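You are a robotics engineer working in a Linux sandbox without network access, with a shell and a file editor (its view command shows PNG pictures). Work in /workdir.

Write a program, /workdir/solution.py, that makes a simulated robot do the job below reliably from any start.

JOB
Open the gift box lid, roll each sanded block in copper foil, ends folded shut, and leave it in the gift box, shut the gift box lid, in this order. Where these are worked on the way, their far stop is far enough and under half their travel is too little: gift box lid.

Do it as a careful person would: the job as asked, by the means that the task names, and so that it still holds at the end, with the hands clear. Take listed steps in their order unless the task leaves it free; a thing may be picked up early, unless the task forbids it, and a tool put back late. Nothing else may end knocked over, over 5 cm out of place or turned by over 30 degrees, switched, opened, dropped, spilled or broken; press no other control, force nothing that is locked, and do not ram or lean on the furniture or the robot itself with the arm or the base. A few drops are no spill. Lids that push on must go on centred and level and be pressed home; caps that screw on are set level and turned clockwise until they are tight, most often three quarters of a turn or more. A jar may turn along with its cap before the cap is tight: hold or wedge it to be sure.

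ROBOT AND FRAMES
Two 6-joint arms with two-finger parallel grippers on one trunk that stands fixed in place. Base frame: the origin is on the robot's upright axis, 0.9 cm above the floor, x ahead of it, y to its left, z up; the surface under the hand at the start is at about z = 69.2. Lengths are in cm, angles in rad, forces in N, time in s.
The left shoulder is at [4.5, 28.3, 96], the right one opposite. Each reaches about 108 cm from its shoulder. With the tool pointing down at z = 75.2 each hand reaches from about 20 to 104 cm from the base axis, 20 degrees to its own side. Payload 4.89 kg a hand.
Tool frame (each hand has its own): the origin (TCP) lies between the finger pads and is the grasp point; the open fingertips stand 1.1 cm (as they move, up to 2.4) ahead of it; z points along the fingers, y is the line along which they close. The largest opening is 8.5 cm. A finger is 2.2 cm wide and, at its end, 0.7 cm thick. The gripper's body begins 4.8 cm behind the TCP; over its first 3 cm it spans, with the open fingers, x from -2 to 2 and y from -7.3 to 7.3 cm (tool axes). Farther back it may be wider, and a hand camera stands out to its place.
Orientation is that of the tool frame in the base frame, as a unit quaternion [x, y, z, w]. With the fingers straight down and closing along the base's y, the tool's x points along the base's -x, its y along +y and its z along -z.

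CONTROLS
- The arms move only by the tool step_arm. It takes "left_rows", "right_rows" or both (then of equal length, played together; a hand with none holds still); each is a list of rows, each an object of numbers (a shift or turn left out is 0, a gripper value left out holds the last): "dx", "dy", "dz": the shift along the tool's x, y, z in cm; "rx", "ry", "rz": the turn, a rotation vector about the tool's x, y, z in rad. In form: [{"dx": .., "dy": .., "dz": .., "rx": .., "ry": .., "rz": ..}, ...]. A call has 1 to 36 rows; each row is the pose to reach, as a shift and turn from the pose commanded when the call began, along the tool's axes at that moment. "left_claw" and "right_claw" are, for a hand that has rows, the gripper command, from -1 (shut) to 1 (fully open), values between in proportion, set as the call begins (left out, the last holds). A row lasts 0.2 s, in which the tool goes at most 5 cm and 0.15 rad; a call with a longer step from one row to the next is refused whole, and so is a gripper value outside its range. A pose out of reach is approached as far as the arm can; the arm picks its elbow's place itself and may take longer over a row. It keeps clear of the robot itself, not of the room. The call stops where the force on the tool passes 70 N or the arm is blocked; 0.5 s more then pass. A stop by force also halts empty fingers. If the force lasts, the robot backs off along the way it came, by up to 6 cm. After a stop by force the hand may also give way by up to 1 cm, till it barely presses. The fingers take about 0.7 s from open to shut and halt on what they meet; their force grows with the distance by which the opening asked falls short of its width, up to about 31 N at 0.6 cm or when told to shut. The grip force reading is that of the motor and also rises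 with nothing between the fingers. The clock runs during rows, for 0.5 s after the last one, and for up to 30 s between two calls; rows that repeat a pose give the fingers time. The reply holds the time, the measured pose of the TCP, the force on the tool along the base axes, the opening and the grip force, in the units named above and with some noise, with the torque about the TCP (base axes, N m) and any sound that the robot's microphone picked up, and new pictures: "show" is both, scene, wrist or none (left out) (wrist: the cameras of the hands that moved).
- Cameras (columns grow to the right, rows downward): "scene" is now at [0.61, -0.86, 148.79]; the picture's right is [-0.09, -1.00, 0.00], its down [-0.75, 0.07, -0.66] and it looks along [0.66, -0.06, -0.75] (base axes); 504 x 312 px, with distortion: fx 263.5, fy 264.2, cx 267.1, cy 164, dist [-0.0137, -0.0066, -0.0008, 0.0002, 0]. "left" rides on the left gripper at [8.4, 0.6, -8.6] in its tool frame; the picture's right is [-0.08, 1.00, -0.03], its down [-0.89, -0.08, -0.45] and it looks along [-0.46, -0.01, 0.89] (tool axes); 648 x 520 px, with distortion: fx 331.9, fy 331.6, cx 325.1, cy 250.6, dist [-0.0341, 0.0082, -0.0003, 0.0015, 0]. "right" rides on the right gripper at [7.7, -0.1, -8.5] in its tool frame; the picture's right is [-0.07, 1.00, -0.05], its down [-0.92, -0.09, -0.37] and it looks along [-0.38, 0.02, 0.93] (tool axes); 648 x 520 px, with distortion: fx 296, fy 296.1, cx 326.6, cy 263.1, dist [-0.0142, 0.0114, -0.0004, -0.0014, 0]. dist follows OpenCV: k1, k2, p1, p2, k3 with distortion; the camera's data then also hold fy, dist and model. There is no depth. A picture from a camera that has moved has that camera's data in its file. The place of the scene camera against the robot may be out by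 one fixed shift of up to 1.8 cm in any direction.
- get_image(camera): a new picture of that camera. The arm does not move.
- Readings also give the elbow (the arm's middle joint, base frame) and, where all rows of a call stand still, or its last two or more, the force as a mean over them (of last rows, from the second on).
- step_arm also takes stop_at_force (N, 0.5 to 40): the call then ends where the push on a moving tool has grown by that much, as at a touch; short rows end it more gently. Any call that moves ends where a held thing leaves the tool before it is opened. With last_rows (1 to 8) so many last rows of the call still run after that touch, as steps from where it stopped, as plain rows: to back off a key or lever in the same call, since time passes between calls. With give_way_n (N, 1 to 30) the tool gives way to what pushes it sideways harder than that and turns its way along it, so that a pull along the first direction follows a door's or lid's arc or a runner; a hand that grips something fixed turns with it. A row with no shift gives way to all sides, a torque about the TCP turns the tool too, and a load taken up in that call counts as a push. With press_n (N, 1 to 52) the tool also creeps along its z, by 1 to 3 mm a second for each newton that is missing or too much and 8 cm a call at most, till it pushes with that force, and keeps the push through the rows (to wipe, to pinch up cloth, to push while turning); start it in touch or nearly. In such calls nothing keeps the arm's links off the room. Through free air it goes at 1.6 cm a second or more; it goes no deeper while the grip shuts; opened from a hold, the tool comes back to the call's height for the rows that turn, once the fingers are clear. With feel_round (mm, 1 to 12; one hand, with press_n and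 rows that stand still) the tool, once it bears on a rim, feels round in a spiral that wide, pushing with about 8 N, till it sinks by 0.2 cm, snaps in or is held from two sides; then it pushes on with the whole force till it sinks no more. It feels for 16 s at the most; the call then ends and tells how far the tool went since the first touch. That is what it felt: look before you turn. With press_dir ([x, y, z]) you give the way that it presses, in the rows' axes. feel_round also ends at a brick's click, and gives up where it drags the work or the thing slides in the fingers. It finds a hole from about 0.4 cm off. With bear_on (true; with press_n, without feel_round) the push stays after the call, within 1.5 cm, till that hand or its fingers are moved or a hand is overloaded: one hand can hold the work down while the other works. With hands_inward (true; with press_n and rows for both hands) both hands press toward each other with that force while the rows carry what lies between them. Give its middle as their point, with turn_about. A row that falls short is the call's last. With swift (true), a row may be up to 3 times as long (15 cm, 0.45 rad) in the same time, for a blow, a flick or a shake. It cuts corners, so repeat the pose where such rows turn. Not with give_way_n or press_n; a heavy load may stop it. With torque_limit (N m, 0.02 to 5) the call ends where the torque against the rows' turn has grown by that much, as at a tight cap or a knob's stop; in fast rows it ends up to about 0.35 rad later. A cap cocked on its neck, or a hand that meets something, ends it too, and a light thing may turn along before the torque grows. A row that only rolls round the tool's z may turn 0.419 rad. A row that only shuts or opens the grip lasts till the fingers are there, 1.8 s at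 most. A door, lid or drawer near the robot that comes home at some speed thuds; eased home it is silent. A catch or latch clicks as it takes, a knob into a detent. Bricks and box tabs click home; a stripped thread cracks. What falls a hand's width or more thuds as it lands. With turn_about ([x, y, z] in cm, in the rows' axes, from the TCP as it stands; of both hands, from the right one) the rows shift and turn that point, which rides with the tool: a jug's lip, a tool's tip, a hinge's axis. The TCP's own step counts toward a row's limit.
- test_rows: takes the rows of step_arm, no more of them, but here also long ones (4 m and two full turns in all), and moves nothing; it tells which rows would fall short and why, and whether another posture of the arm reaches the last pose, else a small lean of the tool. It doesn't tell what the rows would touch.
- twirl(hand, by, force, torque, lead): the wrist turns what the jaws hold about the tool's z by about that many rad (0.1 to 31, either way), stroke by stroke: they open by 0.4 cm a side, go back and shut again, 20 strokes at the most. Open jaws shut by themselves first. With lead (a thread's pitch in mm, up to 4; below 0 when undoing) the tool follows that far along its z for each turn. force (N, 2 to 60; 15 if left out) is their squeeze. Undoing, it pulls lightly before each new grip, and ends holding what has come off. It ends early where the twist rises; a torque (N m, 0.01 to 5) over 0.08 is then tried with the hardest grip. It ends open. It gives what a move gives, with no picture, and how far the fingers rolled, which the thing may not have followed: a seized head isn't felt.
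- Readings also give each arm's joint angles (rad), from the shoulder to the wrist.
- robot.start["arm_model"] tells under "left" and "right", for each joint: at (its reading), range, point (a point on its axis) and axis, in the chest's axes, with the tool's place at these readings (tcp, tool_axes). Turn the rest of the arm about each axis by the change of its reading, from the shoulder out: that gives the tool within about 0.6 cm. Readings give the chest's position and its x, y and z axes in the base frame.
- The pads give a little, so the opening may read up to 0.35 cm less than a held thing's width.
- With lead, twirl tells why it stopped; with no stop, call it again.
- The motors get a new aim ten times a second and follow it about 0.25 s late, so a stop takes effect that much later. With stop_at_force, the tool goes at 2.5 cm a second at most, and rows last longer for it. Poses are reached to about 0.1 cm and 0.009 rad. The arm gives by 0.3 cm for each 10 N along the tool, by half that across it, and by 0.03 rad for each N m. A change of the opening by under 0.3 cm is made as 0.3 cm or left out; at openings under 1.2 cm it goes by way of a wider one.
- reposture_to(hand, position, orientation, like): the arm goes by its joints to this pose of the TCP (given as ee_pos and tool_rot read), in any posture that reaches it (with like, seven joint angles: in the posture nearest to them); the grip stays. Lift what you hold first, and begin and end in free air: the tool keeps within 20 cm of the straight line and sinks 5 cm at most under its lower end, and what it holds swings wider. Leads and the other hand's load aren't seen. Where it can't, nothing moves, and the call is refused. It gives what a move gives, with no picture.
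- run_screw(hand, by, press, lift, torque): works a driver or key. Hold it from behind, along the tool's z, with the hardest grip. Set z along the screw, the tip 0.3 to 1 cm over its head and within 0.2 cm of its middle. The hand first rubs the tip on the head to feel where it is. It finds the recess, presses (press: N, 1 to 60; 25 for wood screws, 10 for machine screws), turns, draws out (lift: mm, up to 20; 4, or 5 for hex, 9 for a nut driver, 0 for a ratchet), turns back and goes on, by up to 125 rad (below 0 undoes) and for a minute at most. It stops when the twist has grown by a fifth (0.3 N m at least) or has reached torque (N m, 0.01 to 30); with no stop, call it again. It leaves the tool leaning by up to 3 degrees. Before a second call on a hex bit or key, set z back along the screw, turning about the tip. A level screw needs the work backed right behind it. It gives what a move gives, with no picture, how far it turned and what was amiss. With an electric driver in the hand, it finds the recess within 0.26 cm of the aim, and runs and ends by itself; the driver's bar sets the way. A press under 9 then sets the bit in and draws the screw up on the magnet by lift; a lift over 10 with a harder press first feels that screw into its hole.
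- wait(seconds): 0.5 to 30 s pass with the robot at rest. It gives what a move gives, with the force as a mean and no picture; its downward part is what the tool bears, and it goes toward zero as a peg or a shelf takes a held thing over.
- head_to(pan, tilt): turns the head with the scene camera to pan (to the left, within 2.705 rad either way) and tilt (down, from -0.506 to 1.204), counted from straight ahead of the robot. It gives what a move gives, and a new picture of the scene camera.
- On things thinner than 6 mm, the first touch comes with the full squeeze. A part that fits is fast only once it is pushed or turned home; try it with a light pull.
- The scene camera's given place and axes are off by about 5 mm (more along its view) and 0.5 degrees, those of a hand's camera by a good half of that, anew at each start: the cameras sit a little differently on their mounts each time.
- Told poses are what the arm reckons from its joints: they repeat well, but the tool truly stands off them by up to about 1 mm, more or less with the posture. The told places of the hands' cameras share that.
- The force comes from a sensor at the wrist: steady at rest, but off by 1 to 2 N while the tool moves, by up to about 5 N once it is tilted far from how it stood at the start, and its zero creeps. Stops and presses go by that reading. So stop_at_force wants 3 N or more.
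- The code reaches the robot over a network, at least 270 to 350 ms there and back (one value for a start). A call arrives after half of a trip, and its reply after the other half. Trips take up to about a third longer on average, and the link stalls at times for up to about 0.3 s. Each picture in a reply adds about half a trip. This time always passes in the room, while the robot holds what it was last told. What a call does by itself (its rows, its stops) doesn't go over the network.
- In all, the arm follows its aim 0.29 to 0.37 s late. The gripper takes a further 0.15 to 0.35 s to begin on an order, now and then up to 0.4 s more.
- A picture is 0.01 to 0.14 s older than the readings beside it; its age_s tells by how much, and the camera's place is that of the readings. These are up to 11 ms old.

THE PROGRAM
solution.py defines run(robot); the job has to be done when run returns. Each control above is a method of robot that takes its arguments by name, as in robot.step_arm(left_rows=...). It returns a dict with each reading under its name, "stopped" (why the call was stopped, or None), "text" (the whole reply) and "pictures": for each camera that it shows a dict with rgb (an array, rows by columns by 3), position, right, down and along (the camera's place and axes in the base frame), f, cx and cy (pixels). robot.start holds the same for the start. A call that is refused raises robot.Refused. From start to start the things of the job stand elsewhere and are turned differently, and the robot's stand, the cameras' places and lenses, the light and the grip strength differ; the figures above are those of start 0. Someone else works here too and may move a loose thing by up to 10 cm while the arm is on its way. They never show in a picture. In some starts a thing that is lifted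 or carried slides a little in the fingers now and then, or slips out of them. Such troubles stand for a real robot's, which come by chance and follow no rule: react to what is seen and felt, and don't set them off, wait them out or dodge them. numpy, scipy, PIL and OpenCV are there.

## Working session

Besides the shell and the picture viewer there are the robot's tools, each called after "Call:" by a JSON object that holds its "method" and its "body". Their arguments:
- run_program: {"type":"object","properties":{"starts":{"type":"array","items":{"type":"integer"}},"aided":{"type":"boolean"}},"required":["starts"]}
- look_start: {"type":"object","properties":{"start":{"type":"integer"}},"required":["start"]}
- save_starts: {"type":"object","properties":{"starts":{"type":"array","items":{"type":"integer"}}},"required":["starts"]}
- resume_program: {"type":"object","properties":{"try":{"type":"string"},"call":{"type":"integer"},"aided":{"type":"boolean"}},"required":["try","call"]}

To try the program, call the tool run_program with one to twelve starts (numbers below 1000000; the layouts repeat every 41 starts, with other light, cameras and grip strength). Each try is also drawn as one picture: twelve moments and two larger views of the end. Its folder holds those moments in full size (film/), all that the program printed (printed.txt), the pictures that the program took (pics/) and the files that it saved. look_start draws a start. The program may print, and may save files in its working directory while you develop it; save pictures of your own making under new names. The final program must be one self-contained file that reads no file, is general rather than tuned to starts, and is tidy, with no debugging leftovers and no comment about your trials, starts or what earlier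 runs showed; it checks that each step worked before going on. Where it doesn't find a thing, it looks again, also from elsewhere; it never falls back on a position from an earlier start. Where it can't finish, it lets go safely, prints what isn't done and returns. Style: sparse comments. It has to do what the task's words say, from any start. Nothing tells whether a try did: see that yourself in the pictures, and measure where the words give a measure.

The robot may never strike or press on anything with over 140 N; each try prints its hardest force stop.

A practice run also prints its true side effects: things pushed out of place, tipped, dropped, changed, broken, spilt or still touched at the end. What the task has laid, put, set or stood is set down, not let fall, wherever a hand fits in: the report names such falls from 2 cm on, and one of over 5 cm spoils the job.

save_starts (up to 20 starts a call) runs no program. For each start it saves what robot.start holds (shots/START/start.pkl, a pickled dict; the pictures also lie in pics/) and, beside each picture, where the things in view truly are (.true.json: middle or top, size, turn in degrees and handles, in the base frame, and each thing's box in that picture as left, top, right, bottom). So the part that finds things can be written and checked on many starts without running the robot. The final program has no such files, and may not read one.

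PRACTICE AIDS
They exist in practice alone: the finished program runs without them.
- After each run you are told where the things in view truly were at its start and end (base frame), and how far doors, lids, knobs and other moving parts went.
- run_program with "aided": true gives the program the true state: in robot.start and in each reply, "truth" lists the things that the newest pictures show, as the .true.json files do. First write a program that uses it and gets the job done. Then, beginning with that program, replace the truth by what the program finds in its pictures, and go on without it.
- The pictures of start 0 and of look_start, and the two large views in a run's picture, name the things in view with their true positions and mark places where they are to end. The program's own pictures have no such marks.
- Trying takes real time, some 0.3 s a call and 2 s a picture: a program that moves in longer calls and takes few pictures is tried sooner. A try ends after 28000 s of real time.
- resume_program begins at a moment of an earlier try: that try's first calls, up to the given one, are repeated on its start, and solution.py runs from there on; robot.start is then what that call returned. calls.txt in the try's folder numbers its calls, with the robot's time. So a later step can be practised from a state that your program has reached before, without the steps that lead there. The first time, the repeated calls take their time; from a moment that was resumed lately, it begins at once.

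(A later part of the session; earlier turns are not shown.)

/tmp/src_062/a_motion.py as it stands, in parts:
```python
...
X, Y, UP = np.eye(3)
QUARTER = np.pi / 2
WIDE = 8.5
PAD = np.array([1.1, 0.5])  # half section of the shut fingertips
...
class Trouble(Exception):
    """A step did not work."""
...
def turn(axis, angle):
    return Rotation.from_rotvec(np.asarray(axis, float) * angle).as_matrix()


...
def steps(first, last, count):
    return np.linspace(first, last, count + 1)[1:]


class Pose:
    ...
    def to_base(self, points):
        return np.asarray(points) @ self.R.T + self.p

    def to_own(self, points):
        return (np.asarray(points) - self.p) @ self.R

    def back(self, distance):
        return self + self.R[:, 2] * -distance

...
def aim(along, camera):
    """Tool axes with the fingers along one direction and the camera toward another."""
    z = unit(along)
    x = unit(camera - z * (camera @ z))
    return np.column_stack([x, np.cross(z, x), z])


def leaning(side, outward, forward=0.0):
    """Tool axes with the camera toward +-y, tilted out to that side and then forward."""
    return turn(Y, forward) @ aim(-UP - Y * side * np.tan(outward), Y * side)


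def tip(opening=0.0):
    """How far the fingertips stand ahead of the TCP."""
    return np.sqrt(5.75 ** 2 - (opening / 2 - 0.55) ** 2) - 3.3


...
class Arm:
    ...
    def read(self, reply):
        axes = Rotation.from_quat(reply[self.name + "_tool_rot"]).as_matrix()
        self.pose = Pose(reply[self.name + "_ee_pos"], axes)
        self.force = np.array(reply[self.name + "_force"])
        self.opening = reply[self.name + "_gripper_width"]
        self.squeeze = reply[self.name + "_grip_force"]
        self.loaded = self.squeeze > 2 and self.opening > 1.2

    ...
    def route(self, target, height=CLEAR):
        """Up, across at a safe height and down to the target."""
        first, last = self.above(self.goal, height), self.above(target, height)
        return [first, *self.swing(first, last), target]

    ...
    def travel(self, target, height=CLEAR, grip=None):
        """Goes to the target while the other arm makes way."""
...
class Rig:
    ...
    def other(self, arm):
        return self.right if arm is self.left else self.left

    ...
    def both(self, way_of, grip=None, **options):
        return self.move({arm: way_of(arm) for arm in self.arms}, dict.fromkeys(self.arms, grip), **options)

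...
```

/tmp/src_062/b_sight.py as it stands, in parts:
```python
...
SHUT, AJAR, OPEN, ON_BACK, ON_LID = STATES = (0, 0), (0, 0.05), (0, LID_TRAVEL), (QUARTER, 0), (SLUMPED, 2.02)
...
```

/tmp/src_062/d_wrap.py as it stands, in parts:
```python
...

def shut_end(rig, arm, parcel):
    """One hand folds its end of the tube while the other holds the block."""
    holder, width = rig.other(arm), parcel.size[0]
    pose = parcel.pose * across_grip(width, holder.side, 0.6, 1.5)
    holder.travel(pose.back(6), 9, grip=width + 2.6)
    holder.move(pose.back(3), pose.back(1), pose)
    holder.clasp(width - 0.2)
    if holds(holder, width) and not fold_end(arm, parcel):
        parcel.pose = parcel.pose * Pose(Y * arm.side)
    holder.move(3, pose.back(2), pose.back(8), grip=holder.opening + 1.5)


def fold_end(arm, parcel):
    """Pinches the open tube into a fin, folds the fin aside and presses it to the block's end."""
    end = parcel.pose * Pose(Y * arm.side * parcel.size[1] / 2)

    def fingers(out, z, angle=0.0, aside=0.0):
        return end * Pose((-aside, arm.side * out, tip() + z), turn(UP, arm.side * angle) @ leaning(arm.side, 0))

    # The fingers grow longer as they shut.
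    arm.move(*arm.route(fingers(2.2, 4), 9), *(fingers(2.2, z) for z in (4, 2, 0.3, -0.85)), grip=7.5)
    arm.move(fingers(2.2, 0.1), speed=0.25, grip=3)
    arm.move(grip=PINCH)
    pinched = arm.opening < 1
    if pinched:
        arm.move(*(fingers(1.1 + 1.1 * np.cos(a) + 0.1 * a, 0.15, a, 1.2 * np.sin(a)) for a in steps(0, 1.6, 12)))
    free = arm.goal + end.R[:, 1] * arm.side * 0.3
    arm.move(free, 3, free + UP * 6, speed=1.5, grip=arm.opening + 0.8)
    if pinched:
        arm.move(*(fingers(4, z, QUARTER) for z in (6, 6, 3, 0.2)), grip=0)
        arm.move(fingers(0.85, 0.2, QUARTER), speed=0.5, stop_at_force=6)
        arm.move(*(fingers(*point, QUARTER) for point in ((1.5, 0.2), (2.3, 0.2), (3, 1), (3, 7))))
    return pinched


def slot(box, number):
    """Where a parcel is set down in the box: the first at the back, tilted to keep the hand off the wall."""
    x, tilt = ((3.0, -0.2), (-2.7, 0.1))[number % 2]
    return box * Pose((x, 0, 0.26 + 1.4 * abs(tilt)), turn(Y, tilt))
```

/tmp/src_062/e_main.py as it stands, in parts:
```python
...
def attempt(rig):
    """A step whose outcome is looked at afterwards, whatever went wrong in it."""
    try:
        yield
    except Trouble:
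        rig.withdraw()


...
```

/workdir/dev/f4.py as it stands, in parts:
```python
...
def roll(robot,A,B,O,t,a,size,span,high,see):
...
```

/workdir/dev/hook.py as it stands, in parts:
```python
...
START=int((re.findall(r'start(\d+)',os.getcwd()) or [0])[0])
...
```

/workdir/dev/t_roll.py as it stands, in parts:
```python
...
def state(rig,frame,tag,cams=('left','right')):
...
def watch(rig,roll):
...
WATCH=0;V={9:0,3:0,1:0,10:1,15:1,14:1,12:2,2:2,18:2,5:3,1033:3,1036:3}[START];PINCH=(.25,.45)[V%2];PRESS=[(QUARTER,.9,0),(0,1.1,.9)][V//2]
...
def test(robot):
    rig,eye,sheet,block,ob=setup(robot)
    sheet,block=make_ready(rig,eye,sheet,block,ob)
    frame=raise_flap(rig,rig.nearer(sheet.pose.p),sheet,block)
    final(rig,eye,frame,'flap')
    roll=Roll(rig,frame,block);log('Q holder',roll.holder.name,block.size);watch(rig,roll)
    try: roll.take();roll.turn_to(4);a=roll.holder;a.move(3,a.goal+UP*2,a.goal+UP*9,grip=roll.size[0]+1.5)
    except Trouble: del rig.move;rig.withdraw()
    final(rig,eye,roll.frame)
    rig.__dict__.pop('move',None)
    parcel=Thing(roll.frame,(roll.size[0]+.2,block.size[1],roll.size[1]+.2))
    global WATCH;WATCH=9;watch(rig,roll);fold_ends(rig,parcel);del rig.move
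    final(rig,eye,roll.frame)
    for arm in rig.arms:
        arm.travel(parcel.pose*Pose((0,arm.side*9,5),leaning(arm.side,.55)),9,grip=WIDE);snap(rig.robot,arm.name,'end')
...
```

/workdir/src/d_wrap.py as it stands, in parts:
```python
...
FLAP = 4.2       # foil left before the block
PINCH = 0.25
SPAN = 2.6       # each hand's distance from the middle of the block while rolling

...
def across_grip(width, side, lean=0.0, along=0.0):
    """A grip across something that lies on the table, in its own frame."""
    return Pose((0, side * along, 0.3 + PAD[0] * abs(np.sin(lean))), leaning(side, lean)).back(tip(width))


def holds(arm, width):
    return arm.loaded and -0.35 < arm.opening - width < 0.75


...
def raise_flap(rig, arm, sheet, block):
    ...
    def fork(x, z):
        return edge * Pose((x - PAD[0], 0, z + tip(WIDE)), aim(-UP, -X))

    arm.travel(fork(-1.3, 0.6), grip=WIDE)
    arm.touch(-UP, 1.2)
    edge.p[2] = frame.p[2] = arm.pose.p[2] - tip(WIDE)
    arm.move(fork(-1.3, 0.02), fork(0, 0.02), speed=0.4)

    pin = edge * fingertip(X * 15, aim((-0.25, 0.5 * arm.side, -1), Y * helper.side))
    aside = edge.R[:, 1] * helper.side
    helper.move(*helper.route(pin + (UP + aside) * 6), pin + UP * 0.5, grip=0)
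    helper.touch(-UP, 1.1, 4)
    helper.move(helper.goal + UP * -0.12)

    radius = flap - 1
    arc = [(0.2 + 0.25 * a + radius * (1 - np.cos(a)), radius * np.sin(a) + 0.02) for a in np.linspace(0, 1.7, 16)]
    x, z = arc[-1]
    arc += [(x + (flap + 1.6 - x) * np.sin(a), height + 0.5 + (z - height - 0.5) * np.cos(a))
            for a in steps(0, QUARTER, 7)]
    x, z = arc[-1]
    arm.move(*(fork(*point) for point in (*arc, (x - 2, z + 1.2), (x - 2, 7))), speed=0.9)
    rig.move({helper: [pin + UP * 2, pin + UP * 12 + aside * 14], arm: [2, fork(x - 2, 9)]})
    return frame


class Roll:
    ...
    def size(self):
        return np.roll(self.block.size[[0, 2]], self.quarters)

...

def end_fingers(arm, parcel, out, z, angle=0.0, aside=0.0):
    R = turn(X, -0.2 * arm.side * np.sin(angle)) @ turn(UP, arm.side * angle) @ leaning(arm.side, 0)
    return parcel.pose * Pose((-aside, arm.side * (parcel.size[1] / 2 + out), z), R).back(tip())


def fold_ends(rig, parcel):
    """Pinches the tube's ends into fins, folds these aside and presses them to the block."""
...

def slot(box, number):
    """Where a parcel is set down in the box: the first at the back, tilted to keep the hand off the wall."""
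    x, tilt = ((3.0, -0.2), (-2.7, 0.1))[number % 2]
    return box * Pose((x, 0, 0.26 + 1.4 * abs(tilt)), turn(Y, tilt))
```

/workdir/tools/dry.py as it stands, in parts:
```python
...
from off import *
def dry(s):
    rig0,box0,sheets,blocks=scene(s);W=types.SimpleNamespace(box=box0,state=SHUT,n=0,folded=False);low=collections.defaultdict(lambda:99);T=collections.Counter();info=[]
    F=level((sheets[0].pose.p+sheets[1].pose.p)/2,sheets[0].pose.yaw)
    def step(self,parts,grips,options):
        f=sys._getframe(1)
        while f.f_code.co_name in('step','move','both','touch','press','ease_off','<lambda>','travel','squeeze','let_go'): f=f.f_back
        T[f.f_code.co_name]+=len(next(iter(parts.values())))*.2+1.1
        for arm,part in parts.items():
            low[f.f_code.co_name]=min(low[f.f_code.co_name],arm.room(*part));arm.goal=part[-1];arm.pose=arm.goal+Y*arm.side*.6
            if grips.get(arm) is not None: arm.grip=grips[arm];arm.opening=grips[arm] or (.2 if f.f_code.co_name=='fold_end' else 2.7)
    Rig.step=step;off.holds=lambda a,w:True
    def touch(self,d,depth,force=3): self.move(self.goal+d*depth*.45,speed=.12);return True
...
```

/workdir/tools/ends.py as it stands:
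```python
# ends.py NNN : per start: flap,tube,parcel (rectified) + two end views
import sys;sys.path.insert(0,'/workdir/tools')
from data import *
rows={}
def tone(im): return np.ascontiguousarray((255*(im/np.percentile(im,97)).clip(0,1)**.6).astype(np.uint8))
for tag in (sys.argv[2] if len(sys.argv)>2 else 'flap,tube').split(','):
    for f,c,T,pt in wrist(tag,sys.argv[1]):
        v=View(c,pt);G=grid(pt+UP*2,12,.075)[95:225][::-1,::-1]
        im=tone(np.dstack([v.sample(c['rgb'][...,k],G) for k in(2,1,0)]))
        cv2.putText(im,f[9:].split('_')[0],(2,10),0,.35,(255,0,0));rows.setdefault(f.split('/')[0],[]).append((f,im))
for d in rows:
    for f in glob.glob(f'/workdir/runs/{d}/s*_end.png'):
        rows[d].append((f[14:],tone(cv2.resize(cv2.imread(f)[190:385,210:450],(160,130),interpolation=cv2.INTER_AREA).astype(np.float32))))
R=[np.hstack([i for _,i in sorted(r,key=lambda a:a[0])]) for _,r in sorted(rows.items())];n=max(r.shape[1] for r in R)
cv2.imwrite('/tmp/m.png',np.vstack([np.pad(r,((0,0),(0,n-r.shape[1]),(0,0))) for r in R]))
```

```bash
cd /workdir; python3 - <<'E'
s=open('src/d_wrap.py').read()
a=s.index('def end_fingers(');b=s.index('def slot(')
s=s[:a]+'''def shut_end(rig, arm, parcel):
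    """One hand folds its end of the tube while the other holds the block."""
    holder, width = rig.other(arm), parcel.size[0]
    pose = parcel.pose * across_grip(width, holder.side, 0.6, 1.5)
    holder.travel(pose.back(6), 9, grip=width + 2.6)
    holder.move(pose.back(3), pose.back(1), pose)
    holder.clasp(width - 0.2)
    if not holds(holder, width):
        raise Trouble("the parcel is not in the hand")
    holder.move(pose + UP * LIFT)
    if not fold_end(arm, parcel):
        parcel.pose = parcel.pose * Pose(Y * arm.side)
    holder.move(pose)
    holder.move(3, pose.back(2), pose.back(8), grip=holder.opening + 1.5)


def end_fingers(arm, parcel, out, z, angle=0.0, aside=0.0, lean=0.0):
    R = turn(X, -arm.side * lean) @ turn(UP, arm.side * angle) @ leaning(arm.side, 0)
    return parcel.pose * Pose((-aside, arm.side * (parcel.size[1] / 2 + out), z), R).back(tip())


def fold_end(arm, parcel):
    """Pinches the open tube into a fin, folds the fin aside and presses it to the block's end."""
    def move(*points, **options):
        arm.move(*(end_fingers(arm, parcel, *point) for point in points), **options)

    arm.move(*arm.route(end_fingers(arm, parcel, 2.2, 5), 9), grip=7.5)
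    # The fingers grow longer as they shut.
    move((2.2, 2.5), (2.2, 0.3), (2.2, -0.85))
    move((2.2, 0.1), speed=0.25, grip=parcel.size[0] - 0.6)
    pinched = not arm.loaded
    if pinched:
        move(grip=PINCH)
        move(*((1.1 + 1.1 * np.cos(a) + OUT * a, 0.15, a, 1.2 * np.sin(a)) for a in steps(0, 1.6, 12)))
    arm.move(3, arm.goal + UP * 6, speed=1.5, grip=arm.opening + 0.8)
    if pinched:
        press_ends([arm], parcel)
    return pinched


def press_ends(arms, parcel, lean=0.0):
    def move(*points, **options):
        ways = {arm: [end_fingers(arm, parcel, *point, QUARTER, 0, lean) for point in points] for arm in arms}
        arms[0].rig.move(ways, dict.fromkeys(arms, 0), **options)

    move((4.3, 6), (4.4, 5.9), (4.5, 3), (4.5, 0.3))
    move((0.85 - lean, 0.3), speed=0.5, stop_at_force=7)
    move((1.5, 0.3), (2.3, 0.3), (3, 1), (4, 7))


'''+s[b:]
s=s.replace("PINCH = 0.25\n","PINCH, LIFT, OUT = 0.35, 0, 0.25\n")
open('src/d_wrap.py','w').write(s)
s=open('src/e_main.py').read()
s=s.replace('''                shut_end(rig, arm, parcel)
''','''                shut_end(rig, arm, parcel)
        with attempt(rig):
            # Folding one end tugs at the other, so both are pressed once more.
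            rig.both(lambda arm: arm.route(end_fingers(arm, parcel, 7, 7, QUARTER, 0, 0.2), 9), grip=0)
            press_ends(rig.arms, parcel, 0.2)
''')
open('src/e_main.py','w').write(s)
s=open('tools/dry.py').read()
s=s.replace("'squeeze','let_go')","'squeeze','let_go','clasp')").replace("""            if grips.get(arm) is not None: arm.grip=grips[arm];arm.opening=grips[arm] or (.2 if f.f_code.co_name=='fold_end' else 2.7)
""","""            if grips.get(arm) is not None: arm.grip=arm.opening=grips[arm];arm.loaded=False
            if W.state==OPEN and f.f_code.co_name not in('lower_lid','set_down'):
                for p in part:
                    q=W.box.to_own(p.to_base(HAND[:,:3]*(1,.75+.25*arm.grip/8.5,1)))
                    d=min((np.linalg.norm(np.maximum(np.maximum(lo-q,q-hi),0),axis=1)-HAND[:,3]).min() for lo,hi in BOXV)
                    k='box_'+f.f_code.co_name;low[k]=min(low[k],d-1)
    def clasp(a,w): a.move(grip=w);a.loaded=True
    Arm.clasp=clasp
""").replace("def dry(s):","""HAND=np.array([(8.7,0,-10,3.2),(0,0,-11,3.8),(0,0,-16,4.5),(0,0,-22,6),(0,0,-27,6),*[(0,s*y,z,r) for s in(1,-1) for y,z,r in((4.6,.3,1.1),(5.3,-3,1.6),(5.5,-6.5,2))]]);BOXV=np.array([[(-7.2,-10.1,0),(7,10.1,4.7)],[(7,-10.1,3),(21,10.1,6)],[(20,-7,3),(21,7,7.4)]])
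def dry(s):""")
open('tools/dry.py','w').write(s)
E
python3 tools/dry.py
```

```text
0 664 carry[76.  5.]-0.4>[76.  5.]-0.2 {'box_pick_up': -0.5, 'box_raise_flap': -1.8}
2 649 slide8 {'box_raise_flap': -2.6, 'box_hand_over': -0.4}
5 697 carry[91. 21.]-1.5>[87. 15.]0.0 slide16 {'box_raise_flap': -2.3}
6 718 carry[80. -9.]2.2>[ 82. -11.]0.2 slide0 slide4 {'box_raise_flap': -1.0}
9 677 carry[76. 20.]0.4>[76. 20.]0.0 slide6 {'box_raise_flap': -1.3}
10 671 carry[72. 16.]-0.4>[74. 14.]0.0 slide12 {'box_raise_flap': -0.1}
12 674 carry[73. 10.]-0.1>[75. 10.]-0.1 slide4 {'box_raise_flap': -1.1}
14 666 carry[ 75. -16.]-0.4>[ 75. -16.]-0.2 {'box_raise_flap': -0.1}
16 699 carry[61.  4.]-0.6>[71.  2.]-0.2 slide18 slide15 {'box_raise_flap': -0.6, 'box_hand_over': -0.8}
17 664 carry[84.  4.]2.3>[84.  4.]0.0 {'box_pick_up': -0.8}
18 664 carry[81. -0.]-0.2>[85. -0.]0.0 {'box_raise_flap': -0.4}
19 692 carry[85.  4.]-2.7>[85.  4.]0.0 {'box_raise_flap': -0.3}
20 692 carry[72.  7.]0.1>[74.  7.]0.1 slide2 slide7 {'box_raise_flap': -2.1}
21 689 carry[88.  5.]2.9>[86.  5.]0.0 {'box_raise_flap': -2.6}
24 701 carry[60. -2.]-0.5>[72. -2.]0.0 slide12 slide14 {'box_raise_flap': -1.6, 'box_hand_over': -0.2}
28 673 carry[89. -3.]1.8>[87. -1.]0.0 {'box_raise_flap': -1.0}
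29 689 carry[ 93. -26.]0.9>[ 87. -20.]0.0 slide18 {'box_raise_flap': -2.6}
30 669 carry[89.  9.]1.3>[87.  5.]0.0 {'box_raise_flap': -1.9}
32 658 carry[83.  8.]0.2>[85.  8.]0.0 {'box_raise_flap': -1.0}
33 697 carry[ 77. -19.]-2.8>[ 77. -17.]0.0 {'box_pick_up': -0.3}
34 682 carry[87. -7.]1.4>[87.  1.]0.0 slide4 {'box_raise_flap': -0.9}
35 706 carry[54.  4.]-0.0>[74.  4.]-0.0 slide20 slide16 {'box_raise_flap': -0.0}
38 691 carry[88. -2.]-2.9>[88. -2.]0.0 {'box_pick_up': -0.1, 'lower_lid': -0.2}
40 672 carry[78. 13.]-0.2>[78. 13.]0.0 slide12 {'box_raise_flap': -1.5}
{'pic': 21, 'feel_table': 9, 'look': 112, 'carry_box': 25, 'open_lid': 17, 'undo_catch': 32, 'lay_down': 19, 'pick_up': 42, 'set_down': 40, 'raise_flap': 45, 'take': 15, 'smooth_flap': 18, 'hand_over': 79, 'turn_to': 5, 'wind': 4, 'shut_end': 49, 'fold_end': 53, 'press_ends': 40, 'shut_ends': 7, 'lower_lid': 17, 'press_lid': 9, 'withdraw': 4, 'slide_sheet': 9}
```

```bash
cd /workdir && sed -i 's/aim((-0.25, 0.5 \* arm.side, -1), Y \* helper.side))/aim((-0.25, 0.5 * arm.side, -1), Y * arm.side))/' src/d_wrap.py && python3 tools/dry.py | cut -c1-150 | head -30; python3 - <<'E'
s=open('/workdir/dev/t_roll.py').read()
import re
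s=s.replace("global WATCH;WATCH=9;watch(rig,roll);fold_ends(rig,parcel);del rig.move","""for arm in rig.arms: shut_end(rig,arm,parcel);state(rig,roll.frame,'fold')
    rig.both(lambda arm: arm.route(end_fingers(arm, parcel, 7, 7, QUARTER, 0, 0.2), 9), grip=0);press_ends(rig.arms, parcel, 0.2)""")
s=re.sub(r"WATCH=0;V=.*","WATCH=0;V={9:0,3:0,1:0,10:1,15:1,14:1,12:2,2:2,18:2,5:3,1033:3,1036:3}[START];PINCH,OUT=((.25,.12),(.4,.28))[V%2];LIFT=V//2*.9",s)
open('/workdir/dev/t_roll.py','w').write(s)
E
tools/build.sh dev/hook.py dev/t_roll.py
```

```text
0 679 carry[76.  5.]-0.4>[76.  5.]-0.2 {'box_pick_up': -0.5, 'box_raise_flap': -1.8}
2 662 slide8 {'box_raise_flap': -2.6, 'box_hand_over': -0.4}
5 709 carry[91. 21.]-1.5>[87. 15.]0.0 slide16 {'box_raise_flap': -2.3}
9 691 carry[76. 20.]0.4>[76. 20.]0.0 slide6 {'box_raise_flap': -1.3}
10 684 carry[72. 16.]-0.4>[74. 14.]0.0 slide12 {'box_raise_flap': -0.1}
12 688 carry[73. 10.]-0.1>[75. 10.]-0.1 slide4 {'box_raise_flap': -1.1}
14 679 carry[ 75. -16.]-0.4>[ 75. -16.]-0.2 {'box_raise_flap': -0.1}
16 712 carry[61.  4.]-0.6>[71.  2.]-0.2 slide18 slide15 {'box_raise_flap': -0.2, 'box_hand_over': -0.8}
17 677 carry[84.  4.]2.3>[84.  4.]0.0 {'box_pick_up': -0.8}
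18 678 carry[81. -0.]-0.2>[85. -0.]0.0 {'box_raise_flap': -0.4}
19 707 carry[85.  4.]-2.7>[85.  4.]0.0 {'box_raise_flap': -0.3}
20 704 carry[72.  7.]0.1>[74.  7.]0.1 slide2 slide7 {'box_raise_flap': -2.1}
21 702 carry[88.  5.]2.9>[86.  5.]0.0 {'box_raise_flap': -2.6}
24 716 carry[60. -2.]-0.5>[72. -2.]0.0 slide12 slide14 {'box_raise_flap': -1.6, 'box_hand_over': -0.2}
28 686 carry[89. -3.]1.8>[87. -1.]0.0 {'box_raise_flap': -1.0}
29 701 carry[ 93. -26.]0.9>[ 87. -20.]0.0 slide18 {'box_raise_flap': -2.6}
30 682 carry[89.  9.]1.3>[87.  5.]0.0 {'box_raise_flap': -1.9}
32 673 carry[83.  8.]0.2>[85.  8.]0.0 {'box_raise_flap': -1.0}
33 707 carry[ 77. -19.]-2.8>[ 77. -17.]0.0 {'box_pick_up': -0.3}
34 694 carry[87. -7.]1.4>[87.  1.]0.0 slide4 {'box_raise_flap': -0.9}
35 720 carry[54.  4.]-0.0>[74.  4.]-0.0 slide20 slide16 {'box_raise_flap': -0.0}
38 703 carry[88. -2.]-2.9>[88. -2.]0.0 {'box_pick_up': -0.1, 'lower_lid': -0.2}
40 684 carry[78. 13.]-0.2>[78. 13.]0.0 slide12 {'box_raise_flap': -1.5}
{'pic': 21, 'feel_table': 9, 'look': 118, 'carry_box': 25, 'open_lid': 17, 'undo_catch': 32, 'lay_down': 19, 'pick_up': 42, 'set_down': 40, 'raise_fla
```

```bash
cd /workdir && python3 - <<'E'
def sub(f,a,b):
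    s=open(f).read();assert s.count(a)==1,(f,a,s.count(a));open(f,'w').write(s.replace(a,b))
f='src/d_wrap.py'
sub(f,"X * 15, aim((-0.25, 0.5 * arm.side, -1), Y * arm.side))","X * 14.2, leaning(arm.side, -0.45))")
sub(f,"return edge * Pose((x - PAD[0], 0, z + tip(WIDE)), aim(-UP, -X))","return edge * Pose((x, 0, z), turn(Y, -0.055 * max(0, x - 1))) * Pose((-PAD[0], 0, tip(WIDE)), aim(-UP, -X))")
sub(f,"height + 0.5 + (z - height - 0.5) * np.cos(a))","height + 0.9 + (z - height - 0.9) * np.cos(a))")
sub('tools/dry.py',"HAND[:,:3]*(1,.75+.25*arm.grip/8.5,1)","HAND[:,:3]-np.outer(np.sign(HAND[:,1])*np.interp(HAND[:,2],(-6.5,-3,.3),(.9,3.6,4.2)),Y)*(1-arm.grip/8.5)")
E
python3 tools/dry.py | cut -c1-150 | head -30; tools/build.sh dev/hook.py dev/t_roll.py
```

```text
2 662 slide8 {'box_hand_over': -0.7}
16 712 carry[61.  4.]-0.6>[71.  2.]-0.2 slide18 slide15 {'box_hand_over': -0.1}
38 703 carry[88. -2.]-2.9>[88. -2.]0.0 {'lower_lid': -0.2}
{'pic': 21, 'feel_table': 9, 'look': 118, 'carry_box': 25, 'open_lid': 17, 'undo_catch': 32, 'lay_down': 19, 'pick_up': 42, 'set_down': 40, 'raise_fla
```

Call:
{"method": "run_program", "body": {"starts": [9,3,1,10,15,14,12,2,18,5,1033,1036], "aided": true}}

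```text
start 9: the program ran to its end; ended at 293 s after 117 calls; force stops 0; side effects: none; picture: runs/065_start9/film.png
truly, at the start (base frame, cm): gift box lid middle [75.5, 20.4, 75.9], turned to -0.0 degrees (shut 0.0, open 175.0); gift box top [75.6, 20.4, 70.8], turned -68.0 degrees; copper foil sheet middle [54.2, 21.9, 70.6], its own corners [[44.2, 29.7, 70.8], [47.6, 11.0, 70.8], [64.3, 14.1, 70.8], [60.9, 32.8, 70.8]], 100% lying open; copper foil sheet middle [58.4, -0.7, 70.6], its own corners [[48.3, 7.1, 70.8], [51.7, -11.6, 70.8], [68.4, -8.6, 70.8], [65.0, 10.1, 70.8]], 100% lying open; sanded block middle [53.8, 35.5, 71.5], turned -3.0 degrees; sanded block middle [77.7, -3.5, 71.5], turned 34.0 degrees; gift box middle [75.4, 20.3, 72.9], turned -68.0 degrees
truly, at the end (base frame, cm): gift box lid middle [75.5, 20.4, 75.9], turned to -0.0 degrees (shut 0.0, open 175.0); gift box top [75.6, 20.4, 70.8], turned -68.0 degrees; copper foil sheet middle [54.2, 21.9, 70.6], its own corners [[44.2, 29.7, 70.8], [47.6, 11.0, 70.8], [64.3, 14.1, 70.8], [60.9, 32.8, 70.8]], 100% lying open; copper foil sheet middle [55.7, -1.3, 71.9], its own corners [[55.1, 4.3, 72.9], [57.4, -7.4, 73.4], [55.2, -8.2, 71.3], [53.3, 5.1, 71.6]], 17% lying open; sanded block middle [53.8, 35.5, 71.5], turned -3.0 degrees; sanded block middle [56.1, -1.3, 71.7], turned -80.0 degrees; gift box middle [75.4, 20.3, 72.9], turned -68.0 degrees
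truly, parts that move: gift box lid turns from 0 (shut) to 175 (open) degrees: -0 at the start, -0 to -0 on the way, -0 at the end

start 3: the program ran to its end; ended at 266 s after 116 calls; force stops 0; side effects: none; picture: runs/065_start3/film.png
truly, at the start (base frame, cm): gift box lid middle [86.8, -10.1, 75.1], turned to -0.0 degrees (shut 0.0, open 175.0); gift box top [86.7, -10.1, 70.0], turned 62.0 degrees; copper foil sheet middle [61.1, 5.3, 69.8], its own corners [[52.3, 14.5, 70.0], [52.9, -4.5, 70.0], [69.9, -3.9, 70.0], [69.3, 15.1, 70.0]], 100% lying open; copper foil sheet middle [61.8, -17.7, 69.8], its own corners [[53.1, -8.4, 70.0], [53.6, -27.4, 70.0], [70.6, -26.9, 70.0], [70.0, -7.9, 70.0]], 100% lying open; sanded block middle [73.7, 14.5, 70.6], turned -109.0 degrees; sanded block middle [74.0, -25.8, 70.6], turned -91.0 degrees
truly, at the end (base frame, cm): gift box lid middle [86.8, -10.1, 75.1], turned to -0.0 degrees (shut 0.0, open 175.0); gift box top [86.7, -10.1, 70.0], turned 62.0 degrees; copper foil sheet middle [57.9, 5.3, 71.0], its own corners [[57.6, 10.8, 71.4], [57.7, -0.8, 71.7], [56.6, -1.0, 70.6], [54.6, 10.5, 69.8]], 15% lying open; copper foil sheet middle [61.8, -17.7, 69.8], its own corners [[53.1, -8.4, 70.0], [53.6, -27.4, 70.0], [70.6, -26.9, 70.0], [70.0, -7.9, 70.0]], 100% lying open; sanded block middle [58.4, 5.2, 70.8], turned -87.0 degrees; sanded block middle [74.0, -25.8, 70.6], turned -91.0 degrees; gift box middle [86.9, -10.2, 72.1], turned 62.0 degrees
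truly, parts that move: gift box lid turns from 0 (shut) to 175 (open) degrees: -0 at the start, -0 to -0 on the way, -0 at the end

start 1: the program ran to its end; ended at 271 s after 116 calls; force stops 0; side effects: none; picture: runs/065_start1/film.png
truly, at the start (base frame, cm): gift box lid middle [79.0, 1.0, 75.8], turned to -0.0 degrees (shut 0.0, open 175.0); gift box top [78.9, 1.1, 70.7], turned 47.0 degrees; copper foil sheet middle [55.3, 16.1, 70.5], its own corners [[47.8, 26.4, 70.7], [46.0, 7.4, 70.7], [62.8, 5.8, 70.7], [64.7, 24.7, 70.7]], 100% lying open; copper foil sheet middle [53.1, -6.8, 70.5], its own corners [[45.6, 3.5, 70.7], [43.8, -15.4, 70.7], [60.6, -17.1, 70.7], [62.5, 1.8, 70.7]], 100% lying open; sanded block middle [68.3, 28.1, 71.3], turned -20.0 degrees; sanded block middle [79.8, -19.8, 71.3], turned -154.0 degrees
truly, at the end (base frame, cm): gift box lid middle [79.0, 1.0, 75.8], turned to -0.0 degrees (shut 0.0, open 175.0); gift box top [78.9, 1.1, 70.7], turned 47.0 degrees; copper foil sheet middle [52.2, 16.9, 71.9], its own corners [[52.9, 22.6, 72.4], [51.9, 10.8, 72.7], [49.8, 9.7, 72.9], [50.4, 22.7, 71.0]], 18% lying open; copper foil sheet middle [53.1, -6.8, 70.5], its own corners [[45.6, 3.5, 70.7], [43.8, -15.4, 70.7], [60.6, -17.1, 70.7], [62.5, 1.8, 70.7]], 100% lying open; sanded block middle [52.6, 16.4, 71.5], turned -96.0 degrees; sanded block middle [79.8, -19.8, 71.3], turned -154.0 degrees; gift box middle [79.0, 1.0, 72.8], turned 47.0 degrees
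truly, parts that move: gift box lid turns from 0 (shut) to 175 (open) degrees: -0 at the start, -0 to -0 on the way, -0 at the end

start 10: the program ran to its end; ended at 289 s after 118 calls; force stops 0; side effects: none; picture: runs/065_start10/film.png
truly, at the start (base frame, cm): gift box lid middle [72.3, 15.7, 75.1], turned to -0.0 degrees (shut 0.0, open 175.0); gift box top [72.4, 15.7, 70.0], turned -115.0 degrees; copper foil sheet middle [47.3, 26.9, 69.8], its own corners [[36.7, 34.0, 70.0], [41.5, 15.6, 70.0], [57.9, 19.8, 70.0], [53.2, 38.2, 70.0]], 100% lying open; copper foil sheet middle [53.1, 4.6, 69.8], its own corners [[42.5, 11.7, 70.0], [47.2, -6.7, 70.0], [63.7, -2.5, 70.0], [59.0, 15.9, 70.0]], 100% lying open; sanded block middle [73.1, 31.2, 70.6], turned 11.0 degrees; sanded block middle [69.7, -6.7, 70.6], turned 39.0 degrees; gift box middle [72.2, 15.8, 72.1], turned -115.0 degrees
truly, at the end (base frame, cm): gift box lid middle [73.6, 16.2, 75.1], turned to -0.0 degrees (shut 0.0, open 175.0); gift box top [73.7, 16.2, 70.0], turned -113.0 degrees; copper foil sheet middle [47.3, 26.9, 69.8], its own corners [[36.8, 33.9, 70.0], [41.5, 15.5, 70.0], [57.9, 19.8, 70.0], [53.2, 38.2, 70.0]], 100% lying open; copper foil sheet middle [50.5, 4.2, 71.4], its own corners [[50.5, 10.0, 72.3], [51.9, -2.1, 71.6], [51.5, -2.9, 70.3], [47.5, 9.8, 72.2]], 18% lying open; sanded block middle [73.1, 31.2, 70.6], turned 11.0 degrees; sanded block middle [50.8, 3.9, 70.7], turned -77.0 degrees; gift box middle [73.5, 16.3, 72.1], turned -113.0 degrees
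truly, parts that move: gift box lid turns from 0 (shut) to 175 (open) degrees: -0 at the start, -0 to -0 on the way, -0 at the end

start 15: the program ran to its end; ended at 282 s after 116 calls; force stops 0; side effects: none; picture: runs/065_start15/film.png
truly, at the start (base frame, cm): gift box lid middle [75.9, -12.0, 74.6], turned to -0.0 degrees (shut 0.0, open 175.0); gift box top [76.0, -12.0, 69.6], turned -73.0 degrees; copper foil sheet middle [53.0, 7.3, 69.3], its own corners [[45.6, 17.7, 69.6], [43.5, -1.2, 69.6], [60.3, -3.1, 69.6], [62.5, 15.8, 69.6]], 100% lying open; copper foil sheet middle [50.4, -15.5, 69.3], its own corners [[43.1, -5.1, 69.6], [41.0, -24.0, 69.6], [57.8, -25.9, 69.6], [59.9, -7.1, 69.6]], 100% lying open; sanded block middle [77.0, 10.3, 70.1], turned 163.0 degrees; sanded block middle [68.1, -26.6, 70.1], turned 140.0 degrees; gift box middle [75.8, -12.0, 71.6], turned -73.0 degrees
truly, at the end (base frame, cm): gift box lid middle [75.9, -12.0, 74.6], turned to -0.0 degrees (shut 0.0, open 175.0); gift box top [76.0, -12.0, 69.6], turned -73.0 degrees; copper foil sheet middle [49.6, 7.9, 70.5], its own corners [[49.0, 13.9, 70.6], [49.4, 1.8, 71.5], [47.8, 1.4, 70.0], [47.0, 14.1, 69.7]], 14% lying open; copper foil sheet middle [50.4, -15.5, 69.3], its own corners [[43.1, -5.1, 69.6], [41.0, -24.0, 69.6], [57.8, -25.9, 69.6], [59.9, -7.1, 69.6]], 100% lying open; sanded block middle [50.1, 7.6, 70.4], turned 86.0 degrees; sanded block middle [68.1, -26.6, 70.1], turned 140.0 degrees; gift box middle [75.8, -12.0, 71.6], turned -73.0 degrees
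truly, parts that move: gift box lid turns from 0 (shut) to 175 (open) degrees: -0 at the start, -0 to -0 on the way, -0 at the end

start 14: the program ran to its end; ended at 282 s after 116 calls; force stops 0; side effects: none; picture: runs/065_start14/film.png
truly, at the start (base frame, cm): gift box lid middle [75.3, -16.2, 75.5], turned to -0.0 degrees (shut 0.0, open 175.0); gift box top [75.4, -16.2, 70.4], turned -113.0 degrees; copper foil sheet middle [57.5, 5.1, 70.2], its own corners [[50.9, 16.0, 70.4], [47.5, -2.7, 70.4], [64.1, -5.8, 70.4], [67.6, 12.9, 70.4]], 100% lying open; copper foil sheet middle [53.4, -17.5, 70.2], its own corners [[46.8, -6.6, 70.4], [43.3, -25.3, 70.4], [60.0, -28.4, 70.4], [63.5, -9.8, 70.4]], 100% lying open; sanded block middle [80.6, 13.7, 71.0], turned 64.0 degrees; sanded block middle [69.1, -33.7, 71.0], turned 71.0 degrees; gift box middle [75.2, -16.2, 72.4], turned -113.0 degrees
truly, at the end (base frame, cm): gift box lid middle [75.3, -16.2, 75.5], turned to -0.0 degrees (shut 0.0, open 175.0); gift box top [75.4, -16.2, 70.4], turned -113.0 degrees; copper foil sheet middle [55.1, 5.9, 71.6], its own corners [[55.8, 11.8, 71.9], [55.0, -0.2, 72.7], [54.5, -1.4, 70.7], [53.3, 12.5, 70.9]], 18% lying open; copper foil sheet middle [53.4, -17.5, 70.2], its own corners [[46.8, -6.6, 70.4], [43.3, -25.3, 70.4], [60.0, -28.4, 70.4], [63.5, -9.8, 70.4]], 100% lying open; sanded block middle [55.4, 5.4, 71.2], turned 81.0 degrees; sanded block middle [69.1, -33.7, 71.0], turned 71.0 degrees; gift box middle [75.2, -16.2, 72.4], turned -113.0 degrees
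truly, parts that move: gift box lid turns from 0 (shut) to 175 (open) degrees: -0 at the start, -0 to -0 on the way, -0 at the end

start 12: the program ran to its end; ended at 285 s after 118 calls; force stops 0; side effects: none; picture: runs/065_start12/film.png
truly, at the start (base frame, cm): gift box lid middle [72.8, 9.7, 75.7], turned to -0.0 degrees (shut 0.0, open 175.0); gift box top [72.9, 9.6, 70.7], turned -96.0 degrees; copper foil sheet middle [51.3, 19.0, 70.4], its own corners [[41.6, 27.2, 70.7], [44.2, 8.4, 70.7], [61.0, 10.7, 70.7], [58.4, 29.5, 70.7]], 100% lying open; copper foil sheet middle [54.4, -3.8, 70.4], its own corners [[44.8, 4.5, 70.7], [47.3, -14.4, 70.7], [64.1, -12.1, 70.7], [61.6, 6.7, 70.7]], 100% lying open; sanded block middle [58.2, 38.9, 71.3], turned -159.0 degrees; sanded block middle [76.4, -12.3, 71.3], turned -163.0 degrees
truly, at the end (base frame, cm): gift box lid middle [72.8, 9.7, 75.7], turned to -0.0 degrees (shut 0.0, open 175.0); gift box top [72.9, 9.7, 70.7], turned -96.0 degrees; copper foil sheet middle [51.3, 19.0, 70.4], its own corners [[41.6, 27.2, 70.7], [44.2, 8.4, 70.7], [61.0, 10.7, 70.7], [58.4, 29.5, 70.7]], 100% lying open; copper foil sheet middle [51.8, -4.8, 71.9], its own corners [[50.4, 2.5, 73.3], [53.0, -10.4, 73.1], [51.0, -11.0, 70.8], [48.8, 0.0, 73.6]], 19% lying open; sanded block middle [58.2, 38.9, 71.3], turned -159.0 degrees; sanded block middle [52.1, -4.1, 71.4], turned -82.0 degrees; gift box middle [72.7, 9.7, 72.7], turned -96.0 degrees
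truly, parts that move: gift box lid turns from 0 (shut) to 175 (open) degrees: -0 at the start, -0 to -0 on the way, -0 at the end

start 2: the program ran to its end; ended at 289 s after 116 calls; force stops 0; side effects: none; picture: runs/065_start2/film.png
truly, at the start (base frame, cm): gift box lid middle [70.9, 21.3, 75.9], turned to -0.0 degrees (shut 0.0, open 175.0); gift box top [71.0, 21.3, 70.8], turned -85.0 degrees; copper foil sheet middle [51.2, 23.8, 70.6], its own corners [[41.0, 31.4, 70.8], [44.9, 12.8, 70.8], [61.5, 16.2, 70.8], [57.6, 34.8, 70.8]], 100% lying open; copper foil sheet middle [55.9, 1.3, 70.6], its own corners [[45.7, 8.9, 70.8], [49.5, -9.7, 70.8], [66.2, -6.3, 70.8], [62.3, 12.3, 70.8]], 100% lying open; sanded block middle [65.4, 43.2, 71.4], turned -91.0 degrees; sanded block middle [72.4, -8.8, 71.4], turned -176.0 degrees
truly, at the end (base frame, cm): gift box lid middle [70.9, 21.3, 75.9], turned to -0.0 degrees (shut 0.0, open 175.0); gift box top [71.0, 21.3, 70.8], turned -85.0 degrees; copper foil sheet middle [51.2, 23.8, 70.6], its own corners [[41.0, 31.4, 70.8], [44.9, 12.8, 70.8], [61.5, 16.2, 70.8], [57.6, 34.8, 70.8]], 100% lying open; copper foil sheet middle [53.1, 0.6, 72.4], its own corners [[52.2, 6.4, 73.1], [54.1, -5.0, 73.8], [52.6, -5.4, 71.7], [50.9, 5.6, 73.7]], 17% lying open; sanded block middle [65.4, 43.2, 71.4], turned -91.0 degrees; sanded block middle [53.6, 0.6, 71.8], turned 102.0 degrees; gift box middle [70.8, 21.3, 72.9], turned -85.0 degrees
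truly, parts that move: gift box lid turns from 0 (shut) to 175 (open) degrees: -0 at the start, -0 to -0 on the way, -0 at the end

start 18: the program ran to its end; ended at 276 s after 117 calls; force stops 0; side effects: none; picture: runs/065_start18/film.png
truly, at the start (base frame, cm): gift box lid middle [80.7, -0.4, 76.5], turned to -0.0 degrees (shut 0.0, open 175.0); gift box top [80.8, -0.4, 71.5], turned -99.0 degrees; copper foil sheet middle [66.5, 15.4, 71.2], its own corners [[59.8, 26.3, 71.5], [56.5, 7.6, 71.5], [73.2, 4.6, 71.5], [76.5, 23.3, 71.5]], 100% lying open; copper foil sheet middle [62.5, -7.2, 71.2], its own corners [[55.8, 3.6, 71.5], [52.5, -15.1, 71.5], [69.2, -18.1, 71.5], [72.5, 0.6, 71.5]], 100% lying open; sanded block middle [83.6, 17.0, 72.1], turned 152.0 degrees; sanded block middle [73.1, -23.4, 72.1], turned 57.0 degrees; gift box middle [80.6, -0.3, 73.5], turned -99.0 degrees
truly, at the end (base frame, cm): gift box lid middle [80.7, -0.4, 76.5], turned to -0.0 degrees (shut 0.0, open 175.0); gift box top [80.8, -0.4, 71.5], turned -99.0 degrees; copper foil sheet middle [66.5, 15.4, 71.2], its own corners [[59.8, 26.3, 71.5], [56.5, 7.6, 71.5], [73.2, 4.6, 71.5], [76.5, 23.3, 71.5]], 100% lying open; copper foil sheet middle [55.8, -6.3, 72.8], its own corners [[56.7, 0.4, 73.1], [55.0, -11.6, 73.9], [52.1, -12.7, 75.4], [54.4, 0.5, 73.4]], 22% lying open; sanded block middle [83.6, 17.0, 72.1], turned 152.0 degrees; sanded block middle [56.3, -6.2, 72.3], turned -101.0 degrees; gift box middle [80.6, -0.3, 73.5], turned -99.0 degrees
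truly, parts that move: gift box lid turns from 0 (shut) to 175 (open) degrees: -0 at the start, -0 to -0 on the way, -0 at the end

start 5: the program ran to its end; ended at 294 s after 117 calls; force stops 0; side effects: none; picture: runs/065_start5/film.png
truly, at the start (base frame, cm): gift box lid middle [91.1, 21.0, 76.1], turned to -0.0 degrees (shut 0.0, open 175.0); gift box top [91.1, 20.9, 71.0], turned -176.0 degrees; copper foil sheet middle [64.3, 30.6, 70.8], its own corners [[54.5, 38.7, 71.0], [57.4, 19.9, 71.0], [74.1, 22.5, 71.0], [71.2, 41.3, 71.0]], 100% lying open; copper foil sheet middle [67.8, 7.9, 70.8], its own corners [[58.0, 16.0, 71.0], [60.9, -2.8, 71.0], [77.7, -0.2, 71.0], [74.8, 18.5, 71.0]], 100% lying open; sanded block middle [90.8, 49.2, 71.6], turned -150.0 degrees; sanded block middle [83.1, -4.8, 71.6], turned 87.0 degrees
truly, at the end (base frame, cm): gift box lid middle [91.1, 21.0, 76.1], turned to -0.0 degrees (shut 0.0, open 175.0); gift box top [91.1, 20.9, 71.0], turned -176.0 degrees; copper foil sheet middle [64.3, 30.6, 70.8], its own corners [[54.5, 38.7, 71.0], [57.4, 19.9, 71.0], [74.1, 22.5, 71.0], [71.2, 41.3, 71.0]], 100% lying open; copper foil sheet middle [58.0, 8.5, 72.5], its own corners [[58.6, 15.0, 72.3], [58.7, 2.5, 74.0], [58.9, 1.9, 73.4], [55.9, 14.4, 73.9]], 20% lying open; sanded block middle [90.8, 49.2, 71.6], turned -150.0 degrees; sanded block middle [58.3, 8.5, 71.9], turned -84.0 degrees; gift box middle [91.1, 21.1, 73.1], turned -176.0 degrees
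truly, parts that move: gift box lid turns from 0 (shut) to 175 (open) degrees: -0 at the start, -0 to -0 on the way, -0 at the end

start 1033: the program ran to its end; ended at 274 s after 119 calls; force stops 0; side effects: none; picture: runs/065_start1033/film.png
truly, at the start (base frame, cm): gift box lid middle [82.4, 12.2, 75.7], turned to -0.0 degrees (shut 0.0, open 175.0); gift box top [82.3, 12.2, 70.6], turned 123.0 degrees; copper foil sheet middle [54.7, 21.9, 70.4], its own corners [[45.8, 30.9, 70.6], [46.7, 12.0, 70.6], [63.7, 12.8, 70.6], [62.8, 31.7, 70.6]], 100% lying open; copper foil sheet middle [55.9, -1.1, 70.4], its own corners [[47.0, 8.0, 70.6], [47.9, -11.0, 70.6], [64.8, -10.2, 70.6], [63.9, 8.8, 70.6]], 100% lying open; sanded block middle [70.7, 32.0, 71.2], turned 98.0 degrees; sanded block middle [81.5, -13.3, 71.2], turned 70.0 degrees; gift box middle [82.5, 12.3, 72.7], turned 123.0 degrees
truly, at the end (base frame, cm): gift box lid middle [82.4, 12.2, 75.7], turned to -0.0 degrees (shut 0.0, open 175.0); gift box top [82.3, 12.2, 70.6], turned 123.0 degrees; copper foil sheet middle [54.7, 21.9, 70.4], its own corners [[45.8, 30.9, 70.6], [46.7, 12.0, 70.6], [63.7, 12.8, 70.6], [62.8, 31.7, 70.6]], 100% lying open; copper foil sheet middle [53.2, -1.2, 71.7], its own corners [[53.4, 4.9, 72.8], [53.7, -6.5, 73.0], [51.6, -6.7, 71.9], [51.1, 5.5, 72.0]], 16% lying open; sanded block middle [70.7, 32.0, 71.2], turned 98.0 degrees; gift box middle [82.5, 12.3, 72.7], turned 123.0 degrees
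truly, parts that move: gift box lid turns from 0 (shut) to 175 (open) degrees: -0 at the start, -0 to -0 on the way, -0 at the end

start 1036: the program ran to its end; ended at 306 s after 123 calls; force stops 0; side effects: none; picture: runs/065_start1036/film.png
truly, at the start (base frame, cm): gift box lid middle [79.8, 18.4, 75.2], turned to -0.0 degrees (shut 0.0, open 175.0); gift box top [79.7, 18.3, 70.2], turned 144.0 degrees; copper foil sheet middle [56.4, -3.1, 69.9], its own corners [[43.8, -4.5, 70.2], [59.2, -15.6, 70.2], [69.1, -1.8, 70.2], [53.7, 9.3, 70.2]], 100% lying open; copper foil sheet middle [75.1, -16.5, 69.9], its own corners [[62.5, -17.9, 70.2], [77.9, -29.0, 70.2], [87.8, -15.2, 70.2], [72.4, -4.1, 70.2]], 100% lying open; sanded block middle [48.7, 15.9, 70.8], turned 68.0 degrees; sanded block middle [99.6, -5.1, 70.8], turned -28.0 degrees; gift box middle [79.9, 18.5, 72.2], turned 144.0 degrees
truly, at the end (base frame, cm): gift box lid middle [79.8, 18.4, 75.2], turned to -0.0 degrees (shut 0.0, open 175.0); copper foil sheet middle [54.0, -4.0, 71.2], its own corners [[52.4, 1.6, 73.1], [55.5, -9.4, 72.3], [52.2, -10.0, 70.3], [51.3, 2.3, 69.9]], 15% lying open; copper foil sheet middle [75.1, -16.5, 69.9], its own corners [[62.5, -17.9, 70.2], [77.9, -29.0, 70.2], [87.8, -15.2, 70.2], [72.4, -4.1, 70.2]], 100% lying open; sanded block middle [99.6, -5.1, 70.8], turned -28.0 degrees; gift box middle [79.9, 18.5, 72.2], turned 144.0 degrees
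truly, parts that move: gift box lid turns from 0 (shut) to 175 (open) degrees: -0 at the start, -0 to -0 on the way, -0 at the end
```

```bash
cd /workdir; python3 tools/ends.py 065 tube; python3 - <<'E'
import cv2,numpy as np
i=cv2.imread('/tmp/m.png');i=np.pad(i,((0,-i.shape[0]%260),(0,0),(0,0)));h=i.shape[0]//2;cv2.imwrite('/tmp/m.png',np.hstack([i[:h],i[h:]]))
E
for s in 9 3 1 10 15 14 12 2 18 5 1033 1036; do echo $s $(grep -E "RAISE|ENDtube" runs/065_start$s/log.txt | tail -1 | sed 's/.* b\[/[/'); done
```

```text
9 [0.2 -0. 1.2] yaw-0.01 t1 c[0. 5.7 1.2] [0.2 -6.2 1.7] [-2.2 -6.6 -0.4] [-1.6 6.8 -0.1]
3 [0.1 0. 1.1] yaw0.01 t3 c[-0.6 5.6 0.6] [-0.9 -6. 0.9] [-2.1 -6.1 -0.2] [-3.6 5.5 -1. ]
1 [0. 0. 1.1] yaw-0.01 t3 c[-0.3 6.2 0.9] [-0.1 -5.6 1.2] [-2.1 -6.9 1.4] [-2.8 6.1 -0.5]
10 [0.1 -0. 1. ] yaw-0.02 t1 c[1.2 6. 1.6] [-0.4 -6.1 0.9] [-1. -6.8 -0.4] [-1.8 6.5 1.5]
15 [-0.2 0. 1.1] yaw0.04 t2 c[-1.8 6.1 0.2] [-0. -5.8 1.1] [-1.6 -6.4 -0.4] [-3.8 6.1 -0.7]
14 [0.1 0.1 1.1] yaw0.02 t1 c[-0.8 6.4 0.7] [0.6 -5.6 1.5] [0.3 -6.9 -0.5] [-3.3 6.6 -0.3]
12 [0.1 -0. 1. ] yaw0.00 t1 c[-0.8 6.8 1.9] [0. -6.4 1.7] [-2. -6.7 -0.6] [-2.7 4.5 2.2]
2 [0.1 0. 1.3] yaw0.01 t3 c[-0.2 6. 1.3] [-0.6 -5.6 2. ] [-2.2 -5.7 -0.1] [-1.7 5.4 1.9]
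18 [0.2 -0.1 1.1] yaw-0.02 t2 c[-0.8 6.6 0.8] [-0.3 -5.5 1.6] [-3. -7.1 3.1] [-3. 6.3 1.1]
5 Q ENDtube w8.48 0.0
1033 [0.2 -0. 1.2] yaw0.02 t4 c[0.1 6. 1.3] [-0.1 -5.4 1.5] [-2.3 -5.5 0.4] [-2.2 6.7 0.5]
1036 [0.4 -0.1 1.2] yaw-0.08 t1 c[-0.4 5.7 2. ] [-0.3 -5.7 1.2] [-3.7 -5.4 -0.8] [-1.2 6.7 -1.2]
```

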